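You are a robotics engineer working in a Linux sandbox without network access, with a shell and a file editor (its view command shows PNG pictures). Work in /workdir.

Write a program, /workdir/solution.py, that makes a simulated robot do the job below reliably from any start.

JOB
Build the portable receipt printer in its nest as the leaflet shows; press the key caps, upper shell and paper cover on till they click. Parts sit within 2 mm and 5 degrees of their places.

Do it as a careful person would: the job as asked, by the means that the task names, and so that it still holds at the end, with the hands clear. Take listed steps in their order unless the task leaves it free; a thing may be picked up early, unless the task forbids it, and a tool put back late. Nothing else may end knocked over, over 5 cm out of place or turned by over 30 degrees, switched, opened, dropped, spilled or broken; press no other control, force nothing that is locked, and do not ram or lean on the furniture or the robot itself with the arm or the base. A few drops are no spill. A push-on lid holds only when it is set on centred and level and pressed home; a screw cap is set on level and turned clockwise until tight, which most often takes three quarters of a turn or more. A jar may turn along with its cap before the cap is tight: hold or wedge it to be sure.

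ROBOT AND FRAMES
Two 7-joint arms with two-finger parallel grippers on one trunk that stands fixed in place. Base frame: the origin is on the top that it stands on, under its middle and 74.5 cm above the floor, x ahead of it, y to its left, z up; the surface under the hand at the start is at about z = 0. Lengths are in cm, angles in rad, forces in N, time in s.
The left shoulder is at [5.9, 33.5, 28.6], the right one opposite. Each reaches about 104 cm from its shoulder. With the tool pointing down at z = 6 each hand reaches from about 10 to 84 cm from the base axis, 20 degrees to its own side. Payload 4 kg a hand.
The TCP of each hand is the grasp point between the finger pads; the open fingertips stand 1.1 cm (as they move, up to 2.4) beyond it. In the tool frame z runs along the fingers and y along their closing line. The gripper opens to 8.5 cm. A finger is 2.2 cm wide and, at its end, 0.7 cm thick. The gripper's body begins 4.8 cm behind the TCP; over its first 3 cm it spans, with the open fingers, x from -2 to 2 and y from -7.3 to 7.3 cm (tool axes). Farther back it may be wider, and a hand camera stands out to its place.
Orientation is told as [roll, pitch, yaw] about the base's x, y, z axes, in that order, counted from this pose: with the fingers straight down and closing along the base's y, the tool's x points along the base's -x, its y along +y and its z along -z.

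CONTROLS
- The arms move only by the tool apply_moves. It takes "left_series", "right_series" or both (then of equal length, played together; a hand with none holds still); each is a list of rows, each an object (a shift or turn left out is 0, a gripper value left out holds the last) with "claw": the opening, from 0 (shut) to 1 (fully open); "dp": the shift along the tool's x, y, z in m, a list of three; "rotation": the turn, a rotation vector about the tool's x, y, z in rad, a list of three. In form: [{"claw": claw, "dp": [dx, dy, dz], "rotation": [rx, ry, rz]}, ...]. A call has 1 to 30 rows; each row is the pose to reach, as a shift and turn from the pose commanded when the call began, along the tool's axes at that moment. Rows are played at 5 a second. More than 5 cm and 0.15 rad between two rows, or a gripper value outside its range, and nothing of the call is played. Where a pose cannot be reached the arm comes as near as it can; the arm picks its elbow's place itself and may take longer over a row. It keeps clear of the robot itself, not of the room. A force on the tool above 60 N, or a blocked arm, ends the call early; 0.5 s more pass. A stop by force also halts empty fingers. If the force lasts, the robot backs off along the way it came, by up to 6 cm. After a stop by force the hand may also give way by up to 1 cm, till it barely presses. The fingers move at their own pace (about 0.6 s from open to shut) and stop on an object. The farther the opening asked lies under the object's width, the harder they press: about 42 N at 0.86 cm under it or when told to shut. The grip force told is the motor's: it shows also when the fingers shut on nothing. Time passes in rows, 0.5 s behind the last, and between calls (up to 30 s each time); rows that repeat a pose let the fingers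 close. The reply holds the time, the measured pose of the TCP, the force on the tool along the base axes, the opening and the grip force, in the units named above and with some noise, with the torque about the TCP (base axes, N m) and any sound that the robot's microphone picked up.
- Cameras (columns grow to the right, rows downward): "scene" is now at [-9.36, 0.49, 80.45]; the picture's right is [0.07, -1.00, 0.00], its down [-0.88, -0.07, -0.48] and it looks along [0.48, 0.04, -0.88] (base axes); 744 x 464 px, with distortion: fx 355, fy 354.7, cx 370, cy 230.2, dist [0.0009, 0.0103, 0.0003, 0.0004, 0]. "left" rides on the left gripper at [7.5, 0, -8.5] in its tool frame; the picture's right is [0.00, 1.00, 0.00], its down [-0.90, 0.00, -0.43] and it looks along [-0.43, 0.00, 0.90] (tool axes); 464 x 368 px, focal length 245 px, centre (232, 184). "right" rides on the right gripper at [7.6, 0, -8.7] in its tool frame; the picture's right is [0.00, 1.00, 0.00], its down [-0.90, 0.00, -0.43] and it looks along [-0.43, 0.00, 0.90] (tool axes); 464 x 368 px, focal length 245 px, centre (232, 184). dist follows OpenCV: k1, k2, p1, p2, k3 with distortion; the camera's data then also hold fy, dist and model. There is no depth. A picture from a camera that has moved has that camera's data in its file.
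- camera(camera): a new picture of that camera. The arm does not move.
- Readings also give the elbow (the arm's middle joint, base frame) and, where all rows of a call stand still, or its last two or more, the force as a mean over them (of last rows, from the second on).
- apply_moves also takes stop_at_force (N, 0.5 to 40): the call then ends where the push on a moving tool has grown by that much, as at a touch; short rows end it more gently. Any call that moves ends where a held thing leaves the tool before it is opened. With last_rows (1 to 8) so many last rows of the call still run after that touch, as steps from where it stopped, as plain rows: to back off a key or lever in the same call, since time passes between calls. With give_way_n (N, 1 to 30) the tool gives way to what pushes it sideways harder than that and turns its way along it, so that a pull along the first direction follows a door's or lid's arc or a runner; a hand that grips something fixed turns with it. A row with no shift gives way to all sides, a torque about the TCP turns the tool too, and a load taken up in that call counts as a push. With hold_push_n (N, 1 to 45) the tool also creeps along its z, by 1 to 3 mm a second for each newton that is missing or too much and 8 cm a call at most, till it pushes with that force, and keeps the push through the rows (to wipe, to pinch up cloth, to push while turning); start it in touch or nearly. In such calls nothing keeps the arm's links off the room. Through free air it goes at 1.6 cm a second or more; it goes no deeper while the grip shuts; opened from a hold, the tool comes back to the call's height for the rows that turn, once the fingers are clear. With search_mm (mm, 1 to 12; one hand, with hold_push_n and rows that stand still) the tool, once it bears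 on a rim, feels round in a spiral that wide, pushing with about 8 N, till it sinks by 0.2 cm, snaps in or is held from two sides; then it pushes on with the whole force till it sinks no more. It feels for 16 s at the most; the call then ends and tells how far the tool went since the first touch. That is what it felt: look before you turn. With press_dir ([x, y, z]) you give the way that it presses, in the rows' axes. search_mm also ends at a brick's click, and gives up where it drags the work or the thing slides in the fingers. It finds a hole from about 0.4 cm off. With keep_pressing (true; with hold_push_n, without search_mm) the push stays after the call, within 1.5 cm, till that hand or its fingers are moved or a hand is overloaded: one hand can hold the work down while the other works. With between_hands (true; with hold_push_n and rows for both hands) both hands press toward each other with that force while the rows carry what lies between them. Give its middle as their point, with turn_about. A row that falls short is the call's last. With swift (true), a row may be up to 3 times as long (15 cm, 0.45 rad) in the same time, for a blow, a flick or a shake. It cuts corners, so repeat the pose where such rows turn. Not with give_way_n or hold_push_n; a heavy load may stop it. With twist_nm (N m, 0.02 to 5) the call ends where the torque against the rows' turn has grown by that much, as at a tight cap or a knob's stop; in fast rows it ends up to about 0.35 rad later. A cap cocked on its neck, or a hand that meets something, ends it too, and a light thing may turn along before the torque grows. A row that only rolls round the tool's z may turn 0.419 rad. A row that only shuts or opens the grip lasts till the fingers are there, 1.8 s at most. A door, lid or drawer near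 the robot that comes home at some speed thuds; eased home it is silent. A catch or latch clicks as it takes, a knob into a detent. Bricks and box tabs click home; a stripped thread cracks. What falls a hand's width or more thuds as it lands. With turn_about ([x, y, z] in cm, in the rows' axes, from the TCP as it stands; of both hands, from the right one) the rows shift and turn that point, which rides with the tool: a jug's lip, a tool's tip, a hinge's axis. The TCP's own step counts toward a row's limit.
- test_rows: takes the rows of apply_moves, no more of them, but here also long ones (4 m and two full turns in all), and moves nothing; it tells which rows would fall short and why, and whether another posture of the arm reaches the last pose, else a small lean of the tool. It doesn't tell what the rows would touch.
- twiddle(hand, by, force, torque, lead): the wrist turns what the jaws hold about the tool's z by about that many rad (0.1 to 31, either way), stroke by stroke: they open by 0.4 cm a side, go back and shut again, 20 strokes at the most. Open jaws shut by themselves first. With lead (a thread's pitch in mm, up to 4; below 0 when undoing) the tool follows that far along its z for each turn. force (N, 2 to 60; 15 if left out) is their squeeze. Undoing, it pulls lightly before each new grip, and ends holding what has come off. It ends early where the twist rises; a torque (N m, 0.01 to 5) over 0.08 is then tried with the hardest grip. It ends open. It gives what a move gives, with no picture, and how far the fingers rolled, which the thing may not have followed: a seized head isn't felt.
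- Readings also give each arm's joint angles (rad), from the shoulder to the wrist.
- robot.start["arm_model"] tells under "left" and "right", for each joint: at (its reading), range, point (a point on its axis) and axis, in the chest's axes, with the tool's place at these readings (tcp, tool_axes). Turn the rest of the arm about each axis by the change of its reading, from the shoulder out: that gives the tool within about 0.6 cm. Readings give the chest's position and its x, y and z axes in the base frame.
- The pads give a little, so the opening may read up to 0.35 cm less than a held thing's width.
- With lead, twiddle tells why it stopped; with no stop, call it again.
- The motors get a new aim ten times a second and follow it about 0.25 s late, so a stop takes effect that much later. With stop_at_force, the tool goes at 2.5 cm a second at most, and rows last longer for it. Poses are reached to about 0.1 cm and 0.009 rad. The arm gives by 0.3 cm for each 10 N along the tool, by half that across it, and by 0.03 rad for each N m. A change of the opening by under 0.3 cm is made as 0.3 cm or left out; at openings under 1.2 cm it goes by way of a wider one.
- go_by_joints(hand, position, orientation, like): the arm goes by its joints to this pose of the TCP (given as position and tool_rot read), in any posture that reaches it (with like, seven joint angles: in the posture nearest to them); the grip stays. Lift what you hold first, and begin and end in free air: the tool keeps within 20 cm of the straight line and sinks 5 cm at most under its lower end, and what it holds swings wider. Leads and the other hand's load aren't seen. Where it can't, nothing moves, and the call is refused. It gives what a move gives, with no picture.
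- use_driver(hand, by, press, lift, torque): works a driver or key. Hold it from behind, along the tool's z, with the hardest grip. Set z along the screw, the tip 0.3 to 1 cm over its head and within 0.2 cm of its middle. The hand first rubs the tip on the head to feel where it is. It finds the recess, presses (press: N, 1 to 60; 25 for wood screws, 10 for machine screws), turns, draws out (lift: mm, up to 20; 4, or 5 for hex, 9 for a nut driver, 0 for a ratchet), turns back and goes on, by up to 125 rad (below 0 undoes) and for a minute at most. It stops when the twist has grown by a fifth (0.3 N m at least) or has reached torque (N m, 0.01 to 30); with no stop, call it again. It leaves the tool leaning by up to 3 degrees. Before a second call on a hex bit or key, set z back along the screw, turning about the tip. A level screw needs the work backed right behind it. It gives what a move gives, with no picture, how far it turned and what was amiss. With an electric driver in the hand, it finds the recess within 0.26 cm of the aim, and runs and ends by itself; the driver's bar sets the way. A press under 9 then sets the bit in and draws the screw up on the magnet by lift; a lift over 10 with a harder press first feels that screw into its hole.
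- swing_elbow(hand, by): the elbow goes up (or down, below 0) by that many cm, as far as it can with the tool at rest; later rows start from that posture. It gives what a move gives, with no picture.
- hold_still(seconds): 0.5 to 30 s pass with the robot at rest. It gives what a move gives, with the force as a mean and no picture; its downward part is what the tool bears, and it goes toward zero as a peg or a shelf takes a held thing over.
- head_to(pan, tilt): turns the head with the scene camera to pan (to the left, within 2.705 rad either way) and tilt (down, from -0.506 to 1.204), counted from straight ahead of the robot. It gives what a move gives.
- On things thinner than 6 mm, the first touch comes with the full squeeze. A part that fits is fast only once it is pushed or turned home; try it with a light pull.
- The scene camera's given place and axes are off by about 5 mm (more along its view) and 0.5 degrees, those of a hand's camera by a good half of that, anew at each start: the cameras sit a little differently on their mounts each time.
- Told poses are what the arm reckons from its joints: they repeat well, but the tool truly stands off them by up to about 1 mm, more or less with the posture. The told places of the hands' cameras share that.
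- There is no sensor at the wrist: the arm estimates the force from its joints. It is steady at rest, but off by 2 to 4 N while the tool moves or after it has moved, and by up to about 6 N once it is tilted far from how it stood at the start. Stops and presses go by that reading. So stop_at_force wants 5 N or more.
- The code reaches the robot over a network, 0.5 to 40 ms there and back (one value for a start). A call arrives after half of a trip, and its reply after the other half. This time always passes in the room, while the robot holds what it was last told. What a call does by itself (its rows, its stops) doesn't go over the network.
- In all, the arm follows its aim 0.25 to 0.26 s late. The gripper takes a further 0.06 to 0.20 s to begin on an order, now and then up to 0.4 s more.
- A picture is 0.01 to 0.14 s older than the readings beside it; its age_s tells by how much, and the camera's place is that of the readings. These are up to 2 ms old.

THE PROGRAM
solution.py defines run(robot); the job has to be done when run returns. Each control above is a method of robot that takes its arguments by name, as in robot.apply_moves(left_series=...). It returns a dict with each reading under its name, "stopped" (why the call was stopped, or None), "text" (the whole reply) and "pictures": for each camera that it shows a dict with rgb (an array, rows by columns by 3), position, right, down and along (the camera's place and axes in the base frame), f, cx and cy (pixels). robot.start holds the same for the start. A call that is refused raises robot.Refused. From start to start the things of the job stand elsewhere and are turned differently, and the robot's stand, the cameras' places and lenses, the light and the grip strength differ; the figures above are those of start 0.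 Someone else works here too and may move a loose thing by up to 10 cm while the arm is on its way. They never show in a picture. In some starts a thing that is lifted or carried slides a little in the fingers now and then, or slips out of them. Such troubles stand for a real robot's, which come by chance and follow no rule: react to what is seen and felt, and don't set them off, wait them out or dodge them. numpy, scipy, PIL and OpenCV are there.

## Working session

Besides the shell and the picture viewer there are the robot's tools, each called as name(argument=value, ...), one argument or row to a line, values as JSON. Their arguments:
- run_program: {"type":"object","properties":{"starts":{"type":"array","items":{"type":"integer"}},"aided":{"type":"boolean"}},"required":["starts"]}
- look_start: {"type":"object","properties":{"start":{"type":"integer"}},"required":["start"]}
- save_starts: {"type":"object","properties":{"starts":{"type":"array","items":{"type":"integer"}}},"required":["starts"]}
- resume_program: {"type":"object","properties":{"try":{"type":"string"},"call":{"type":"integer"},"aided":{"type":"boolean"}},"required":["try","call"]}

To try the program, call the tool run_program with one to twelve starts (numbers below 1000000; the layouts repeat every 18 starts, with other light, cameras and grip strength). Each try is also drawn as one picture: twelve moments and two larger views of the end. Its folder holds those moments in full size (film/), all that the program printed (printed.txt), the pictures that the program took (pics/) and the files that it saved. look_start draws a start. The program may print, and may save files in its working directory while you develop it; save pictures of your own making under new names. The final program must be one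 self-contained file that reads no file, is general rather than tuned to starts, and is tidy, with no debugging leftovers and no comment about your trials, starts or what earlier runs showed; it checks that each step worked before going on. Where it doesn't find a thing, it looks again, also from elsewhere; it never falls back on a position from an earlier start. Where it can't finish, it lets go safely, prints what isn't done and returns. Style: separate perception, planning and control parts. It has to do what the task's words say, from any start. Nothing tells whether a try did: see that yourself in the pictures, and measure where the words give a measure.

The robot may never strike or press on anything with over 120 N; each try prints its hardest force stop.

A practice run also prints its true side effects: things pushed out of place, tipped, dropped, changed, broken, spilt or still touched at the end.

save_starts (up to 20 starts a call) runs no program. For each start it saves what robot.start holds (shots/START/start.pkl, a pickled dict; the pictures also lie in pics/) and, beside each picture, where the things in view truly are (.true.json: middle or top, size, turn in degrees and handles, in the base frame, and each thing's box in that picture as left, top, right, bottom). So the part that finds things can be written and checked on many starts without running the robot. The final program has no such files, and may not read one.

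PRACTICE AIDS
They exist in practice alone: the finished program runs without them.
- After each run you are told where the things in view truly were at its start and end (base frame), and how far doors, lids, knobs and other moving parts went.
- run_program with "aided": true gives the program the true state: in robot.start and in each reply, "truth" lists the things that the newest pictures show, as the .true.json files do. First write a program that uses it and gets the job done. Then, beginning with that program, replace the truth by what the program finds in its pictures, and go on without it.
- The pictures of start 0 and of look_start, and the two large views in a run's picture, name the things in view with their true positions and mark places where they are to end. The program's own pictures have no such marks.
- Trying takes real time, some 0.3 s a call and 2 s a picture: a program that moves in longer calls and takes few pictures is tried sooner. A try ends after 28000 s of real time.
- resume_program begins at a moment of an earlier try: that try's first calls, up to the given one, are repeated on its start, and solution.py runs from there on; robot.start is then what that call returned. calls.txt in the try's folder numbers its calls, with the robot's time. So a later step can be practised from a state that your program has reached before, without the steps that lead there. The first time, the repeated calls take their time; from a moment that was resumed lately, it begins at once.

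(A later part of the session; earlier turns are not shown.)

View /workdir/runs/002_start5/pics/000_scene.png

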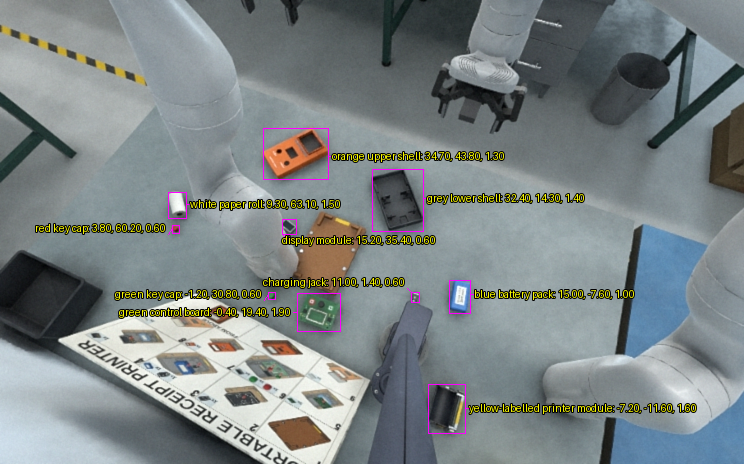

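```bash
cd /workdir; python3 -c "
import json,pickle
for s in [5,6,7]:
    for c in ['scene','left','right']:
        for t in json.load(open(f'shots/{s}/pics/000_{c}.true.json'))['things']:
            if s!=6 or 'rest' in t['name']: print(s,c,{k:v for k,v in t.items() if k!='box'})
"
```

```text
5 scene {'name': 'grey lower shell', 'centre': [32.4, 14.3, 1.4], 'size': [8.8, 15.0, 2.8], 'yaw': -50.0, 'tilt': 0, 'foot_top_z': [0.0, 2.8]}
5 scene {'name': 'blue battery pack', 'centre': [15.0, -7.6, 1.0], 'size': [6.7, 3.7, 1.9], 'yaw': 10.0, 'tilt': 0, 'foot_top_z': [0.0, 1.9]}
5 scene {'name': 'charging jack', 'centre': [11.0, 1.4, 0.6], 'size': [2.2, 1.3, 1.1], 'yaw': -175.0, 'tilt': 0, 'foot_top_z': [0.0, 1.1]}
5 scene {'name': 'yellow-labelled printer module', 'centre': [-7.2, -11.6, 1.6], 'size': [7.1, 5.6, 3.2], 'yaw': -177.0, 'tilt': 0, 'foot_top_z': [0.0, 3.2]}
5 scene {'name': 'green control board', 'centre': [-0.4, 19.4, 1.9], 'size': [7.6, 6.0, 1.1], 'yaw': 94.0, 'tilt': 0, 'foot_top_z': [1.4, 2.5]}
5 scene {'name': 'display module', 'centre': [15.2, 35.4, 0.6], 'size': [3.4, 2.0, 1.2], 'yaw': 75.0, 'tilt': 0, 'foot_top_z': [0.0, 1.2]}
5 scene {'name': 'white paper roll', 'centre': [9.3, 63.1, 1.5], 'size': [5.7, 3.0, 3.0], 'yaw': -134.0, 'tilt': 0, 'foot_top_z': [0.0, 3.0]}
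5 scene {'name': 'green key cap', 'centre': [-1.2, 30.8, 0.6], 'size': [1.3, 1.3, 1.2], 'yaw': 56.0, 'tilt': 0, 'foot_top_z': [0.0, 1.3]}
5 scene {'name': 'red key cap', 'centre': [3.8, 60.2, 0.6], 'size': [1.3, 1.3, 1.2], 'yaw': -27.0, 'tilt': 0, 'foot_top_z': [0.0, 1.3]}
5 scene {'name': 'orange upper shell', 'centre': [34.7, 43.8, 1.3], 'size': [8.8, 15.0, 2.6], 'yaw': -124.0, 'tilt': 0, 'foot_top_z': [0.0, 2.6]}
5 scene {'name': 'smoked paper cover', 'centre': [24.8, 62.2, 0.6], 'size': [7.0, 5.2, 1.2], 'yaw': -7.0, 'tilt': 0, 'foot_top_z': [0.0, 1.2]}
5 left {'name': 'grey lower shell', 'centre': [32.4, 14.3, 1.4], 'size': [8.8, 15.0, 2.8], 'yaw': -50.0, 'tilt': 0, 'foot_top_z': [0.0, 2.8]}
5 left {'name': 'blue battery pack', 'centre': [15.0, -7.6, 1.0], 'size': [6.7, 3.7, 1.9], 'yaw': 10.0, 'tilt': 0, 'foot_top_z': [0.0, 1.9]}
5 left {'name': 'charging jack', 'centre': [11.0, 1.4, 0.6], 'size': [2.2, 1.3, 1.1], 'yaw': -175.0, 'tilt': 0, 'foot_top_z': [0.0, 1.1]}
5 left {'name': 'yellow-labelled printer module', 'centre': [-7.2, -11.6, 1.6], 'size': [7.1, 5.6, 3.2], 'yaw': -177.0, 'tilt': 0, 'foot_top_z': [0.0, 3.2]}
5 left {'name': 'green control board', 'centre': [-0.4, 19.4, 1.9], 'size': [7.6, 6.0, 1.1], 'yaw': 94.0, 'tilt': 0, 'foot_top_z': [1.4, 2.5]}
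5 left {'name': 'display module', 'centre': [15.2, 35.4, 0.6], 'size': [3.4, 2.0, 1.2], 'yaw': 75.0, 'tilt': 0, 'foot_top_z': [0.0, 1.2]}
5 left {'name': 'white paper roll', 'centre': [9.3, 63.1, 1.5], 'size': [5.7, 3.0, 3.0], 'yaw': -134.0, 'tilt': 0, 'foot_top_z': [0.0, 3.0]}
5 left {'name': 'green key cap', 'centre': [-1.2, 30.8, 0.6], 'size': [1.3, 1.3, 1.2], 'yaw': 56.0, 'tilt': 0, 'foot_top_z': [0.0, 1.3]}
5 left {'name': 'red key cap', 'centre': [3.8, 60.2, 0.6], 'size': [1.3, 1.3, 1.2], 'yaw': -27.0, 'tilt': 0, 'foot_top_z': [0.0, 1.3]}
5 left {'name': 'orange upper shell', 'centre': [34.7, 43.8, 1.3], 'size': [8.8, 15.0, 2.6], 'yaw': -124.0, 'tilt': 0, 'foot_top_z': [0.0, 2.6]}
5 left {'name': 'smoked paper cover', 'centre': [24.8, 62.2, 0.6], 'size': [7.0, 5.2, 1.2], 'yaw': -7.0, 'tilt': 0, 'foot_top_z': [0.0, 1.2]}
5 right {'name': 'grey lower shell', 'centre': [32.4, 14.3, 1.4], 'size': [8.8, 15.0, 2.8], 'yaw': -50.0, 'tilt': 0, 'foot_top_z': [0.0, 2.8]}
5 right {'name': 'blue battery pack', 'centre': [15.0, -7.6, 1.0], 'size': [6.7, 3.7, 1.9], 'yaw': 10.0, 'tilt': 0, 'foot_top_z': [0.0, 1.9]}
5 right {'name': 'charging jack', 'centre': [11.0, 1.4, 0.6], 'size': [2.2, 1.3, 1.1], 'yaw': -175.0, 'tilt': 0, 'foot_top_z': [0.0, 1.1]}
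5 right {'name': 'yellow-labelled printer module', 'centre': [-7.2, -11.6, 1.6], 'size': [7.1, 5.6, 3.2], 'yaw': -177.0, 'tilt': 0, 'foot_top_z': [0.0, 3.2]}
5 right {'name': 'green control board', 'centre': [-0.4, 19.4, 1.9], 'size': [7.6, 6.0, 1.1], 'yaw': 94.0, 'tilt': 0, 'foot_top_z': [1.4, 2.5]}
5 right {'name': 'display module', 'centre': [15.2, 35.4, 0.6], 'size': [3.4, 2.0, 1.2], 'yaw': 75.0, 'tilt': 0, 'foot_top_z': [0.0, 1.2]}
5 right {'name': 'white paper roll', 'centre': [9.3, 63.1, 1.5], 'size': [5.7, 3.0, 3.0], 'yaw': -134.0, 'tilt': 0, 'foot_top_z': [0.0, 3.0]}
5 right {'name': 'green key cap', 'centre': [-1.2, 30.8, 0.6], 'size': [1.3, 1.3, 1.2], 'yaw': 56.0, 'tilt': 0, 'foot_top_z': [0.0, 1.3]}
5 right {'name': 'red key cap', 'centre': [3.8, 60.2, 0.6], 'size': [1.3, 1.3, 1.2], 'yaw': -27.0, 'tilt': 0, 'foot_top_z': [0.0, 1.3]}
5 right {'name': 'orange upper shell', 'centre': [34.7, 43.8, 1.3], 'size': [8.8, 15.0, 2.6], 'yaw': -124.0, 'tilt': 0, 'foot_top_z': [0.0, 2.6]}
5 right {'name': 'smoked paper cover', 'centre': [24.8, 62.2, 0.6], 'size': [7.0, 5.2, 1.2], 'yaw': -7.0, 'tilt': 0, 'foot_top_z': [0.0, 1.2]}
6 scene {'name': 'board rest', 'centre': [40.4, 11.5, 0.7], 'size': [6.0, 4.4, 1.4], 'yaw': -77.0, 'tilt': 0, 'foot_top_z': [0.0, 1.4]}
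6 left {'name': 'board rest', 'centre': [40.4, 11.5, 0.7], 'size': [6.0, 4.4, 1.4], 'yaw': -77.0, 'tilt': 0, 'foot_top_z': [0.0, 1.4]}
6 right {'name': 'board rest', 'centre': [40.4, 11.5, 0.7], 'size': [6.0, 4.4, 1.4], 'yaw': -77.0, 'tilt': 0, 'foot_top_z': [0.0, 1.4]}
7 scene {'name': 'grey lower shell', 'centre': [34.5, 19.7, 1.4], 'size': [8.8, 15.0, 2.8], 'yaw': -119.0, 'tilt': 0, 'foot_top_z': [0.0, 2.8]}
7 scene {'name': 'blue battery pack', 'centre': [52.2, 19.8, 1.0], 'size': [6.7, 3.7, 1.9], 'yaw': 43.0, 'tilt': 0, 'foot_top_z': [0.0, 1.9]}
7 scene {'name': 'charging jack', 'centre': [35.8, -1.0, 0.6], 'size': [2.2, 1.3, 1.1], 'yaw': -108.0, 'tilt': 0, 'foot_top_z': [0.0, 1.1]}
7 scene {'name': 'yellow-labelled printer module', 'centre': [45.9, 30.7, 1.6], 'size': [7.1, 5.6, 3.2], 'yaw': 142.0, 'tilt': 0, 'foot_top_z': [0.0, 3.2]}
7 scene {'name': 'green control board', 'centre': [42.0, 7.1, 1.9], 'size': [7.6, 6.0, 1.1], 'yaw': -133.0, 'tilt': 0, 'foot_top_z': [1.4, 2.5]}
7 scene {'name': 'display module', 'centre': [10.5, 2.7, 0.6], 'size': [3.4, 2.0, 1.2], 'yaw': -133.0, 'tilt': 0, 'foot_top_z': [0.0, 1.2]}
7 scene {'name': 'white paper roll', 'centre': [4.8, 8.5, 1.5], 'size': [5.7, 3.0, 3.0], 'yaw': 133.0, 'tilt': 0, 'foot_top_z': [0.0, 3.0]}
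7 scene {'name': 'green key cap', 'centre': [14.4, -12.8, 0.6], 'size': [1.3, 1.3, 1.2], 'yaw': 156.0, 'tilt': 0, 'foot_top_z': [0.0, 1.3]}
7 scene {'name': 'red key cap', 'centre': [30.1, -0.9, 0.6], 'size': [1.3, 1.3, 1.2], 'yaw': -135.0, 'tilt': 0, 'foot_top_z': [0.0, 1.3]}
7 scene {'name': 'orange upper shell', 'centre': [-12.7, -7.4, 1.3], 'size': [8.8, 15.0, 2.6], 'yaw': 64.0, 'tilt': 0, 'foot_top_z': [0.0, 2.6]}
7 scene {'name': 'smoked paper cover', 'centre': [15.8, -5.0, 0.6], 'size': [7.0, 5.2, 1.2], 'yaw': -45.0, 'tilt': 0, 'foot_top_z': [0.0, 1.2]}
7 scene {'name': 'leaflet', 'centre': [42.0, -16.4, 13.3], 'size': [42.0, 19.3, 26.5], 'yaw': -136.0, 'tilt': 0, 'foot_top_z': [0.0, 26.5]}
7 scene {'name': 'yellow parts bin', 'centre': [84.0, 19.2, 3.8], 'size': [17.0, 12.5, 7.5], 'yaw': -135.0, 'tilt': 0, 'foot_top_z': [0.0, 7.5]}
7 left {'name': 'grey lower shell', 'centre': [34.5, 19.7, 1.4], 'size': [8.8, 15.0, 2.8], 'yaw': -119.0, 'tilt': 0, 'foot_top_z': [0.0, 2.8]}
7 left {'name': 'blue battery pack', 'centre': [52.2, 19.8, 1.0], 'size': [6.7, 3.7, 1.9], 'yaw': 43.0, 'tilt': 0, 'foot_top_z': [0.0, 1.9]}
7 left {'name': 'charging jack', 'centre': [35.8, -1.0, 0.6], 'size': [2.2, 1.3, 1.1], 'yaw': -108.0, 'tilt': 0, 'foot_top_z': [0.0, 1.1]}
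7 left {'name': 'yellow-labelled printer module', 'centre': [45.9, 30.7, 1.6], 'size': [7.1, 5.6, 3.2], 'yaw': 142.0, 'tilt': 0, 'foot_top_z': [0.0, 3.2]}
7 left {'name': 'green control board', 'centre': [42.0, 7.1, 1.9], 'size': [7.6, 6.0, 1.1], 'yaw': -133.0, 'tilt': 0, 'foot_top_z': [1.4, 2.5]}
7 left {'name': 'display module', 'centre': [10.5, 2.7, 0.6], 'size': [3.4, 2.0, 1.2], 'yaw': -133.0, 'tilt': 0, 'foot_top_z': [0.0, 1.2]}
7 left {'name': 'white paper roll', 'centre': [4.8, 8.5, 1.5], 'size': [5.7, 3.0, 3.0], 'yaw': 133.0, 'tilt': 0, 'foot_top_z': [0.0, 3.0]}
7 left {'name': 'green key cap', 'centre': [14.4, -12.8, 0.6], 'size': [1.3, 1.3, 1.2], 'yaw': 156.0, 'tilt': 0, 'foot_top_z': [0.0, 1.3]}
7 left {'name': 'red key cap', 'centre': [30.1, -0.9, 0.6], 'size': [1.3, 1.3, 1.2], 'yaw': -135.0, 'tilt': 0, 'foot_top_z': [0.0, 1.3]}
7 left {'name': 'orange upper shell', 'centre': [-12.7, -7.4, 1.3], 'size': [8.8, 15.0, 2.6], 'yaw': 64.0, 'tilt': 0, 'foot_top_z': [0.0, 2.6]}
7 left {'name': 'smoked paper cover', 'centre': [15.8, -5.0, 0.6], 'size': [7.0, 5.2, 1.2], 'yaw': -45.0, 'tilt': 0, 'foot_top_z': [0.0, 1.2]}
7 left {'name': 'leaflet', 'centre': [42.0, -16.4, 13.3], 'size': [42.0, 19.3, 26.5], 'yaw': -136.0, 'tilt': 0, 'foot_top_z': [0.0, 26.5]}
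7 left {'name': 'yellow parts bin', 'centre': [84.0, 19.2, 3.8], 'size': [17.0, 12.5, 7.5], 'yaw': -135.0, 'tilt': 0, 'foot_top_z': [0.0, 7.5]}
7 right {'name': 'grey lower shell', 'centre': [34.5, 19.7, 1.4], 'size': [8.8, 15.0, 2.8], 'yaw': -119.0, 'tilt': 0, 'foot_top_z': [0.0, 2.8]}
7 right {'name': 'blue battery pack', 'centre': [52.2, 19.8, 1.0], 'size': [6.7, 3.7, 1.9], 'yaw': 43.0, 'tilt': 0, 'foot_top_z': [0.0, 1.9]}
7 right {'name': 'charging jack', 'centre': [35.8, -1.0, 0.6], 'size': [2.2, 1.3, 1.1], 'yaw': -108.0, 'tilt': 0, 'foot_top_z': [0.0, 1.1]}
7 right {'name': 'yellow-labelled printer module', 'centre': [45.9, 30.7, 1.6], 'size': [7.1, 5.6, 3.2], 'yaw': 142.0, 'tilt': 0, 'foot_top_z': [0.0, 3.2]}
7 right {'name': 'green control board', 'centre': [42.0, 7.1, 1.9], 'size': [7.6, 6.0, 1.1], 'yaw': -133.0, 'tilt': 0, 'foot_top_z': [1.4, 2.5]}
7 right {'name': 'display module', 'centre': [10.5, 2.7, 0.6], 'size': [3.4, 2.0, 1.2], 'yaw': -133.0, 'tilt': 0, 'foot_top_z': [0.0, 1.2]}
7 right {'name': 'white paper roll', 'centre': [4.8, 8.5, 1.5], 'size': [5.7, 3.0, 3.0], 'yaw': 133.0, 'tilt': 0, 'foot_top_z': [0.0, 3.0]}
7 right {'name': 'green key cap', 'centre': [14.4, -12.8, 0.6], 'size': [1.3, 1.3, 1.2], 'yaw': 156.0, 'tilt': 0, 'foot_top_z': [0.0, 1.3]}
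7 right {'name': 'red key cap', 'centre': [30.1, -0.9, 0.6], 'size': [1.3, 1.3, 1.2], 'yaw': -135.0, 'tilt': 0, 'foot_top_z': [0.0, 1.3]}
7 right {'name': 'orange upper shell', 'centre': [-12.7, -7.4, 1.3], 'size': [8.8, 15.0, 2.6], 'yaw': 64.0, 'tilt': 0, 'foot_top_z': [0.0, 2.6]}
7 right {'name': 'smoked paper cover', 'centre': [15.8, -5.0, 0.6], 'size': [7.0, 5.2, 1.2], 'yaw': -45.0, 'tilt': 0, 'foot_top_z': [0.0, 1.2]}
7 right {'name': 'leaflet', 'centre': [42.0, -16.4, 13.3], 'size': [42.0, 19.3, 26.5], 'yaw': -136.0, 'tilt': 0, 'foot_top_z': [0.0, 26.5]}
7 right {'name': 'yellow parts bin', 'centre': [84.0, 19.2, 3.8], 'size': [17.0, 12.5, 7.5], 'yaw': -135.0, 'tilt': 0, 'foot_top_z': [0.0, 7.5]}
```

```bash
mkdir -p /workdir/dev; cd /workdir; cat > dev/base.py <<'EOF'
import numpy as np, time, os, sys
from scipy.spatial.transform import Rotation as Rot
R0=np.diag([-1.,1.,-1.])
def rpy2R(r): return Rot.from_euler('xyz',r).as_matrix()@R0
def R2rpy(R): return Rot.from_matrix(R@R0).as_euler('xyz')
class Arm:
    def __init__(s,robot,side):
        s.r=robot; s.side=side; s.last=robot.start; s.sync()
    def meas(s):
        return np.array(s.last[s.side+'_position'],float), rpy2R(s.last[s.side+'_tool_rot'])
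    def sync(s): s.p,s.R=s.meas()
    def rows(s,p,R,step=3.5,ang=0.12,claw=None,hold=0):
        dp=s.R.T@(np.array(p,float)-s.p); rv=Rot.from_matrix(s.R.T@R).as_rotvec()
        n=max(1,int(np.ceil(max(np.linalg.norm(dp)/step,np.linalg.norm(rv)/ang))))
        return n,dp,rv
    def move(s,p,R=None,claw=None,step=3.5,ang=0.12,hold=0,**kw):
        if R is None: R=s.R
        while True:
            n,dp,rv=s.rows(p,R,step,ang)
            m=min(n,30-hold)
            rows=[{'dp':list(dp*(i+1)/n/100),'rotation':list(rv*(i+1)/n)} for i in range(m)]
            if m==n: rows+= [dict(rows[-1]) for _ in range(hold)]
            if claw is not None:
                for r in rows: r['claw']=claw
            s.last=s.r.apply_moves(**{s.side+'_series':rows},**kw)
            if s.last['stopped']:
                print('STOP',s.last['stopped']); s.sync(); return s.last
            s.p=s.p+s.R@(dp*m/n); s.R=s.R@Rot.from_rotvec(rv*m/n).as_matrix()
            if m==n: return s.last
    def pic(s):
        s.last=s.r.camera(camera=s.side)
        return s.last['pictures'][s.side]
CAMP=np.array([7.55,0,-8.6]); CAMA=np.array([-0.43,0,0.903])
def look_pose(target,dist,R):
    return np.array(target,float)-R@CAMA*dist-R@CAMP
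EOF
cat dev/base.py > solution.py; cat >> solution.py <<'EOF'
def run(robot):
    print(os.getcwd(), os.listdir('.'), os.path.exists('/workdir/dev'), os.cpu_count(), sys.version)
    print([k for k in robot.start.keys()])
    print([a for a in dir(robot) if not a.startswith('_')])
    L=Arm(robot,'left'); Rr=Arm(robot,'right')
    L.move([35,38,35])
    r=Rr.move([35,-20,33])
    print(r['text']); print(list(r.keys()), list(r['pictures'].keys()))
    # leaflet
    R=rpy2R([0,-0.62,0])
    n=np.array([-0.89,0,0.45]); up=np.array([0.45,0,0.89])
    c=np.array([58.8,-0.3,13.3])
    t=time.time()
    Rr.move(look_pose(c+up*6,32,R),R); Rr.pic()
    for v in (9,0,-8):
        for y in (15.5,5,-5,-15.5):
            tgt=c+up*(v+2.5)+np.array([0,y,0])
            p=look_pose(tgt,16.5,R)
            r=Rr.move(p,R); print(v,y,p.round(1),r['right_position'],r['right_tool_rot'],r['clock'],time.time()-t); Rr.pic()
    print(Rr.last['text'])
EOF
```

```text
(no output)
```

run_program(
  starts=[0],
  aided=true,
)

```text
start 0: the program ran to its end; ended at 28 s after 28 calls; force stops 0; side effects: none; picture: runs/003_start0/film.png
truly, at the start (base frame, cm): grey lower shell middle [30.9, 16.0, 1.4], turned -65.0 degrees; blue battery pack middle [10.6, 23.9, 1.0], turned 155.0 degrees; charging jack middle [14.1, 1.2, 0.6], turned -116.0 degrees; yellow-labelled printer module middle [51.9, 28.5, 1.6], turned 73.0 degrees; green control board middle [46.1, 14.9, 1.9], turned -98.0 degrees; display module middle [27.8, -29.5, 0.6], turned 12.0 degrees; white paper roll middle [18.1, -21.0, 1.5], turned 102.0 degrees; green key cap middle [11.4, -26.7, 0.6], turned -148.0 degrees; red key cap middle [32.5, -5.9, 0.6], turned 136.0 degrees; orange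 upper shell middle [38.1, -13.3, 1.3], turned -89.0 degrees; smoked paper cover middle [25.2, -10.3, 0.6], turned 109.0 degrees; leaflet middle [61.7, -0.3, 13.3], turned -90.0 degrees; roll cradle middle [25.3, -21.8, 0.6], turned -84.0 degrees; black parts bin middle [65.8, -49.0, 3.8], turned -90.0 degrees
truly, at the end (base frame, cm): grey lower shell middle [30.9, 16.0, 1.4], turned -65.0 degrees; blue battery pack middle [10.6, 23.9, 1.0], turned 155.0 degrees; charging jack middle [14.1, 1.2, 0.6], turned -116.0 degrees; yellow-labelled printer module middle [51.9, 28.5, 1.6], turned 73.0 degrees; green control board middle [46.1, 14.9, 1.9], turned -98.0 degrees; display module middle [27.8, -29.5, 0.6], turned 12.0 degrees; white paper roll middle [18.1, -21.0, 1.5], turned 102.0 degrees; green key cap middle [11.4, -26.7, 0.6], turned -148.0 degrees; red key cap middle [32.5, -5.9, 0.6], turned 136.0 degrees; orange upper shell middle [38.1, -13.3, 1.3], turned -89.0 degrees; smoked paper cover middle [25.2, -10.3, 0.6], turned 109.0 degrees; leaflet middle [61.7, -0.3, 13.3], turned -90.0 degrees; roll cradle middle [25.3, -21.8, 0.6], turned -84.0 degrees; black parts bin middle [65.8, -49.0, 3.8], turned -90.0 degrees
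ripper_force', 'right_joint angles', 'right_elbow', 'chest position', 'chest axes', 'head pan, tilt', 'truth', 'pictures', 'arm_model']
['Refused', 'start']
clock: 5.0
left_position: [35.07, 38.01, 35.02]
left_tool_rot: [0.0, 0.003, 0.003]
left_wrist_force: [1.3, 1.2, 0.0]
left_moment: [-0.21, 0.15, -0.11]
left_opening: 8.51
left_gripper_force: 0.0
left_joint angles: [-1.632, 0.232, -1.707, 1.73, 0.232, 1.452, 3.03]
left_elbow: [4.21, 41.98, 69.69]
right_position: [34.99, -20.04, 32.97]
right_tool_rot: [-0.002, -0.005, 0.0]
right_wrist_force: [1.2, 0.2, 1.8]
right_moment: [0.05, 0.18, 0.04]
right_opening: 8.51
right_gripper_force: 0.1
right_joint angles: [-0.801, 0.353, -1.597, 1.737, 0.361, 1.422, 2.288]
right_elbow: [14.79, -43.81, 68.27]
right joints allow a turn about the tool's z of: [5.76, -1.571]
chest position: [-0.01, -0.0, 28.57]
chest axes: [[1.0, 0.0, 0.0], [0.0, 1.0, 0.0], [0.0, 0.0, 1.0]]
head pan, tilt: [0.075, 1.073]
['stopped', 'text', 'clock', 'left_position', 'left_tool_rot', 'left_wrist_force', 'left_moment', 'left_opening', 'left_gripper_force', 'left_joint angles', 'left_elbow', 'right_position', 'right_tool_rot', 'right_wrist_force', 'right_moment', 'right_opening', 'right_gripper_force', 'right_joint angles', 'right_elbow', "right joints allow a turn about the tool's z of", 'chest position', 'chest axes', 'head pan, tilt', 'truth', 'pictures'] []
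9 15.5 [60.7 15.2 28.9] [60.61, 15.21, 28.95] [0.002, -0.62, -0.002] 9.1 6.178322076797485
9 5 [60.7  4.7 28.9] [60.67, 4.78, 28.95] [0.002, -0.621, -0.002] 10.9 8.90931248664856
9 -5 [60.7 -5.3 28.9] [60.7, -5.24, 28.95] [0.003, -0.625, 0.0] 12.0 10.881111145019531
9 -15.5 [ 60.7 -15.8  28.9] [60.72, -15.74, 28.93] [0.002, -0.621, 0.0] 13.9 14.0757577419281
0 15.5 [56.6 15.2 20.9] [56.73, 15.2, 20.85] [-0.001, -0.621, -0.001] 16.4 17.66847562789917
0 5 [56.6  4.7 20.9] [56.67, 4.69, 20.97] [0.005, -0.625, -0.002] 17.6 19.796749353408813
0 -5 [56.6 -5.3 20.9] [56.62, -5.3, 20.92] [0.003, -0.625, 0.0] 18.7 22.275286436080933
0 -15.5 [ 56.6 -15.8  20.9] [56.66, -15.87, 20.88] [0.003, -0.625, 0.0] 19.8 24.28487801551819
-8 15.5 [53.  15.2 13.8] [53.07, 15.18, 13.85] [0.002, -0.621, -0.002] 23.0 27.968490600585938
-8 5 [53.   4.7 13.8] [53.03, 4.81, 13.75] [0.002, -0.623, 0.0] 24.9 31.183611631393433
-8 -5 [53.  -5.3 13.8] [52.99, -5.26, 13.82] [0.004, -0.623, -0.002] 26.1 33.356675148010254
-8 -15.5 [ 53.  -15.8  13.8] [53.09, -15.85, 13.8] [0.002, -0.623, -0.002] 28.0 35.87500810623169
taken
```

```bash
cd /workdir; head -c 600 runs/003_start0/printed.txt; ls runs/003_start0 runs/003_start0/pics; python3 -c "
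from PIL import Image
import glob
f=sorted(glob.glob('runs/003_start0/pics/*right.png'))
print(f)
f=f[-12:]
for k in range(3):
    W=Image.new('RGB',(928*2,736*2))
    for i in range(4):
        W.paste(Image.open(f[k*4+i]).rotate(180).resize((928,736),Image.LANCZOS),((i%2)*928,(i//2)*736))
    W.save(f'/tmp/m{k}.png')
"
```

```text
/workdir/runs/003_start0 ['.link', 'solution.py', 'printed.txt', 'pics'] True 2 3.13.15 (main, Aug  5 2026, 12:25:43) [GCC 15.3.0]
['stopped', 'text', 'clock', 'left_position', 'left_tool_rot', 'left_wrist_force', 'left_moment', 'left_opening', 'left_gripper_force', 'left_joint angles', 'left_elbow', 'right_position', 'right_tool_rot', 'right_wrist_force', 'right_moment', 'right_opening', 'right_gripper_force', 'right_joint angles', 'right_elbow', 'chest position', 'chest axes', 'head pan, tilt', 'truth', 'pictures', 'arm_model']
['Refused', 'start']
clock: 5.0
left_position: [35.07, 38.01, 35runs/003_start0:
calls.txt
film
film.png
pics
printed.txt
solution.py

runs/003_start0/pics:
000_left.json
000_left.png
000_right.json
000_right.png
000_scene.json
000_scene.png
005_right.json
005_right.png
007_right.json
007_right.png
009_right.json
009_right.png
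012_right.json
012_right.png
014_right.json
014_right.png
016_right.json
016_right.png
019_right.json
019_right.png
021_right.json
021_right.png
023_right.json
023_right.png
026_right.json
026_right.png
028_right.json
028_right.png
030_right.json
030_right.png
032_right.json
032_right.png
['runs/003_start0/pics/000_right.png', 'runs/003_start0/pics/005_right.png', 'runs/003_start0/pics/007_right.png', 'runs/003_start0/pics/009_right.png', 'runs/003_start0/pics/012_right.png', 'runs/003_start0/pics/014_right.png', 'runs/003_start0/pics/016_right.png', 'runs/003_start0/pics/019_right.png', 'runs/003_start0/pics/021_right.png', 'runs/003_start0/pics/023_right.png', 'runs/003_start0/pics/026_right.png', 'runs/003_start0/pics/028_right.png', 'runs/003_start0/pics/030_right.png', 'runs/003_start0/pics/032_right.png']
```

View /tmp/m0.png

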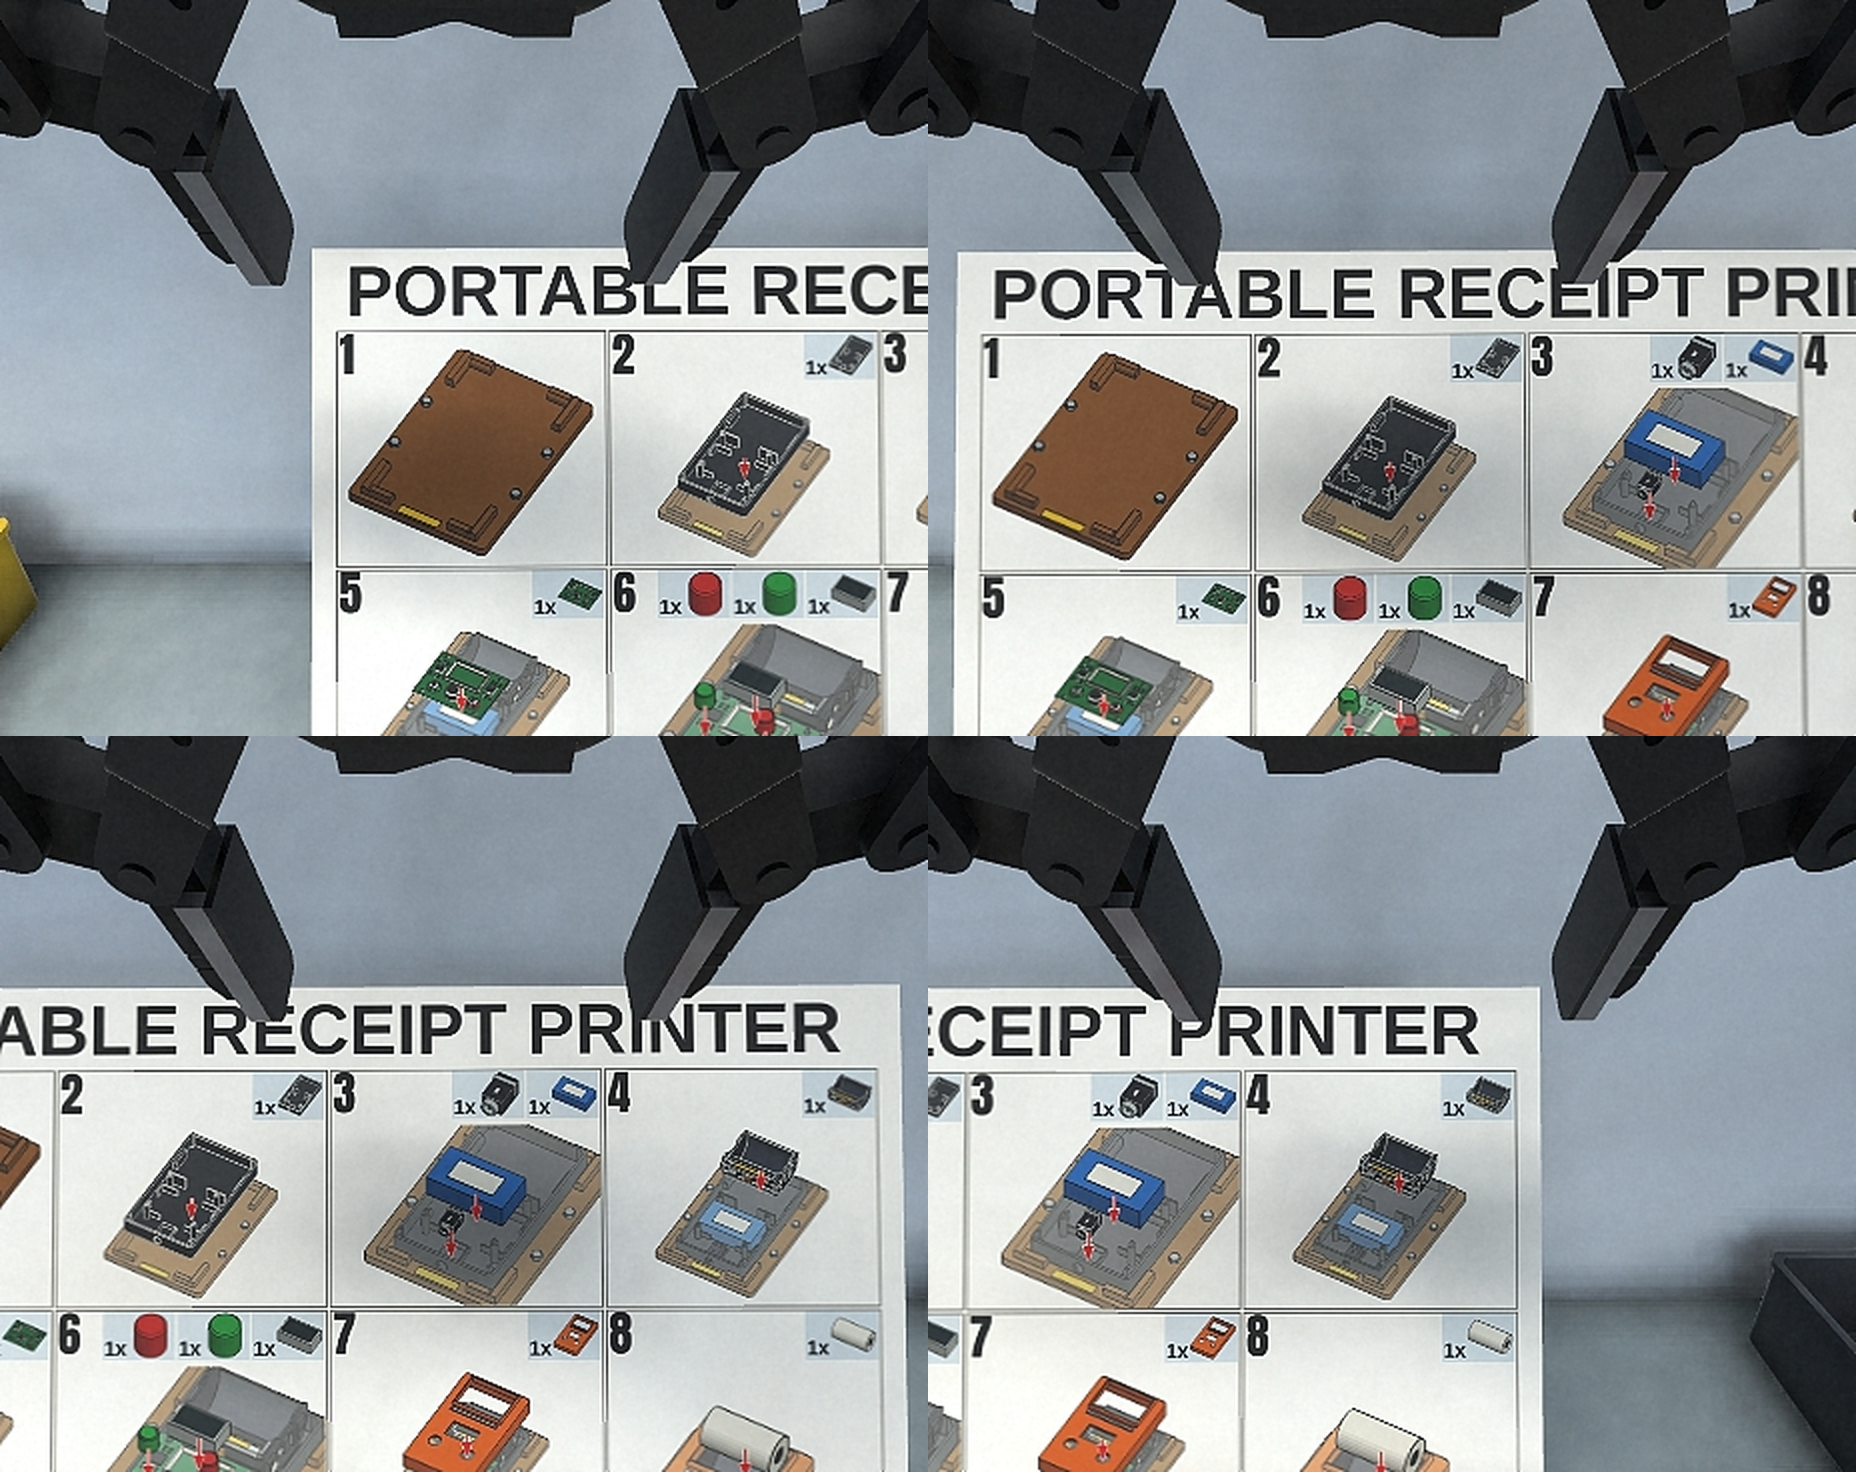

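```bash
cd /workdir; python3 -c "
from PIL import Image
W=Image.new('RGB',(1392,700*2))
for i,n in enumerate(['019','030']):
    im=Image.open(f'runs/003_start0/pics/{n}_right.png').rotate(180).crop((0,135,464,368)).resize((1392,699),Image.LANCZOS)
    W.paste(im,(0,i*700))
W.save('/tmp/m0.png')
"
```

```text
(no output)
```

View /tmp/m0.png

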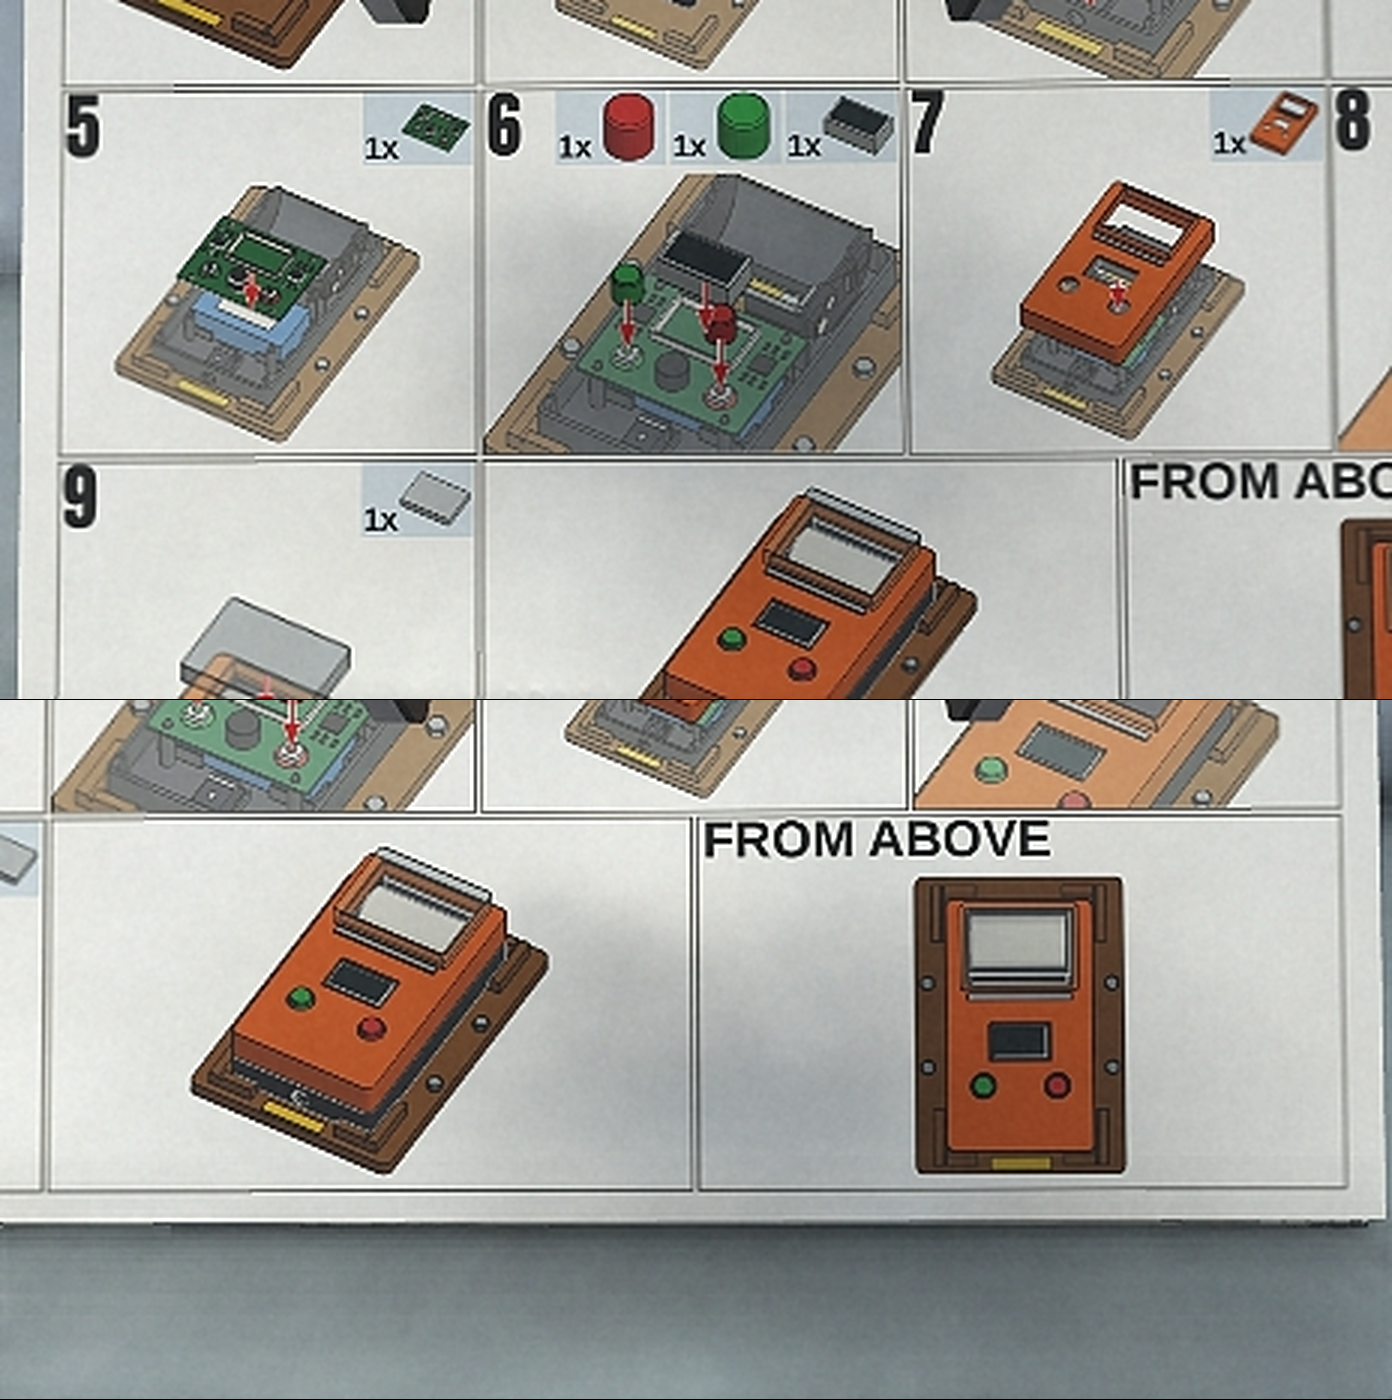

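```bash
cd /workdir; cat dev/base.py > solution.py; cat >> solution.py <<'EOF'
import pickle
def run(robot):
    T={t['name']:t for t in robot.start['truth']}
    A={'left':Arm(robot,'left'),'right':Arm(robot,'right')}
    out=[]
    T['nest']={'centre':[31.5,1,0.5],'yaw':-90,'size':[12,18,1]}
    plan=[('left',['grey lower shell','blue battery pack','charging jack','yellow-labelled printer module','green control board','nest']),
          ('right',['orange upper shell','smoked paper cover','display module','white paper roll','red key cap','green key cap'])]
    A['right'].move([35,-38,30])
    for side,names in plan:
        a=A[side]
        for n in names:
            c=np.array(T[n]['centre']); big=max(T[n]['size'])>10
            az=np.arctan2(c[1]-(33 if side=='left' else -33),c[0]-6)
            a.move([a.p[0],a.p[1],max(a.p[2],15)])
            sg=1 if side=='left' else -1
            views=[(0,0.44,17 if big else 15)]+[(y,-0.2,17 if big else 14.5) for y in (0,-sg*1.57,-sg*3.14,-sg*1.57,0,sg*1.2,0)]
            seen=set()
            for y,pt,d in views:
                R=Rot.from_euler('z',y).as_matrix()@rpy2R([0,pt,0])
                p=look_pose(c,d,R)+R@np.array([-0.9,0,-0.43])*(2.0)
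                p[2]=max(p[2],5.5)
                if n.startswith('yellow') and abs(y)>2: continue
                r=a.move(p,R,hold=2)
                if (y,pt) in seen: continue
                seen.add((y,pt))
                pic=a.pic()
                print(n,y,p.round(1),r[side+'_position'],r[side+'_tool_rot'],r[side+'_joint angles'])
                out.append(dict(name=n,side=side,pic=pic,pos=a.last[side+'_position'],rot=a.last[side+'_tool_rot'],truth=T[n]))
                pickle.dump(out,open('views.pkl','wb'))
        a.move([a.p[0],a.p[1],25]); a.move([35,sg*38,30],rpy2R([0,0,0]))
EOF
```

```text
(no output)
```

run_program(
  starts=[4],
  aided=true,
)

```text
start 4: the program crashed; ended at 5 s after 4 calls; force stops 0; side effects: none; picture: runs/004_start4/film.png
truly, at the start (base frame, cm): grey lower shell middle [26.4, 20.1, 1.4], turned 81.0 degrees; blue battery pack middle [36.2, 39.9, 1.0], turned -57.0 degrees; charging jack middle [15.3, 31.6, 0.6], turned -72.0 degrees; yellow-labelled printer module middle [43.0, 24.5, 1.6], turned 153.0 degrees; green control board middle [40.9, 12.7, 1.9], turned -86.0 degrees; display module middle [44.4, -2.9, 0.6], turned 90.0 degrees; white paper roll middle [13.8, -22.0, 1.5], turned 32.0 degrees; green key cap middle [18.7, -4.7, 0.6], turned -89.0 degrees; red key cap middle [22.6, -25.1, 0.6], turned -24.0 degrees; orange upper shell middle [37.9, -12.1, 1.3], turned -98.0 degrees; smoked paper cover middle [47.2, -34.8, 0.6], turned -122.0 degrees; leaflet middle [62.7, 3.4, 13.3], turned -92.0 degrees; roll cradle middle [31.8, -26.0, 0.6], turned -90.0 degrees; black parts bin middle [65.8, -49.0, 3.8], turned -90.0 degrees
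truly, at the end (base frame, cm): grey lower shell middle [26.4, 20.1, 1.4], turned 81.0 degrees; blue battery pack middle [36.2, 39.9, 1.0], turned -57.0 degrees; charging jack middle [15.3, 31.6, 0.6], turned -72.0 degrees; yellow-labelled printer module middle [43.0, 24.5, 1.6], turned 153.0 degrees; green control board middle [40.9, 12.7, 1.9], turned -86.0 degrees; display module middle [44.4, -2.9, 0.6], turned 90.0 degrees; white paper roll middle [13.8, -22.0, 1.5], turned 32.0 degrees; green key cap middle [18.7, -4.7, 0.6], turned -89.0 degrees; red key cap middle [22.6, -25.1, 0.6], turned -24.0 degrees; orange upper shell middle [37.9, -12.1, 1.3], turned -98.0 degrees; smoked paper cover middle [47.2, -34.8, 0.6], turned -122.0 degrees; roll cradle middle [31.8, -26.0, 0.6], turned -90.0 degrees; leaflet middle [62.7, 3.4, 13.3], turned -92.0 degrees; black parts bin middle [65.8, -49.0, 3.8], turned -90.0 degrees
grey lower shell 0 [31.5 20.1  7.4] [31.49, 20.07, 7.4] [0.004, 0.44, 0.002] [-0.075, 0.726, -0.581, 1.963, 0.227, 0.967, 2.512]
Traceback (most recent call last):
  File "solution.py", line 64, in run
    out.append(dict(name=n,side=side,pic=pic,pos=a.last[side+'_position'],rot=a.last[side+'_tool_rot'],truth=T[n]))
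                                                 ~~~~~~^^^^^^^^^^^^^^^^^^
KeyError: 'left_position'
```

```bash
cd /workdir; python3 - <<'EOF'
s=open('dev/base.py').read()
s=s.replace("""        s.last=s.r.camera(camera=s.side)
        return s.last['pictures'][s.side]""","""        return s.r.camera(camera=s.side)['pictures'][s.side]""")
open('dev/base.py','w').write(s)
t=open('solution.py').read()
t=t[t.index('import pickle'):].replace("n.startswith('yellow') and abs(y)>2","c[0]>45 and abs(y)>2").replace("[31.5,1,0.5]","[32,1,0.5]")
open('solution.py','w').write(s+t)
EOF
```

```text
(no output)
```

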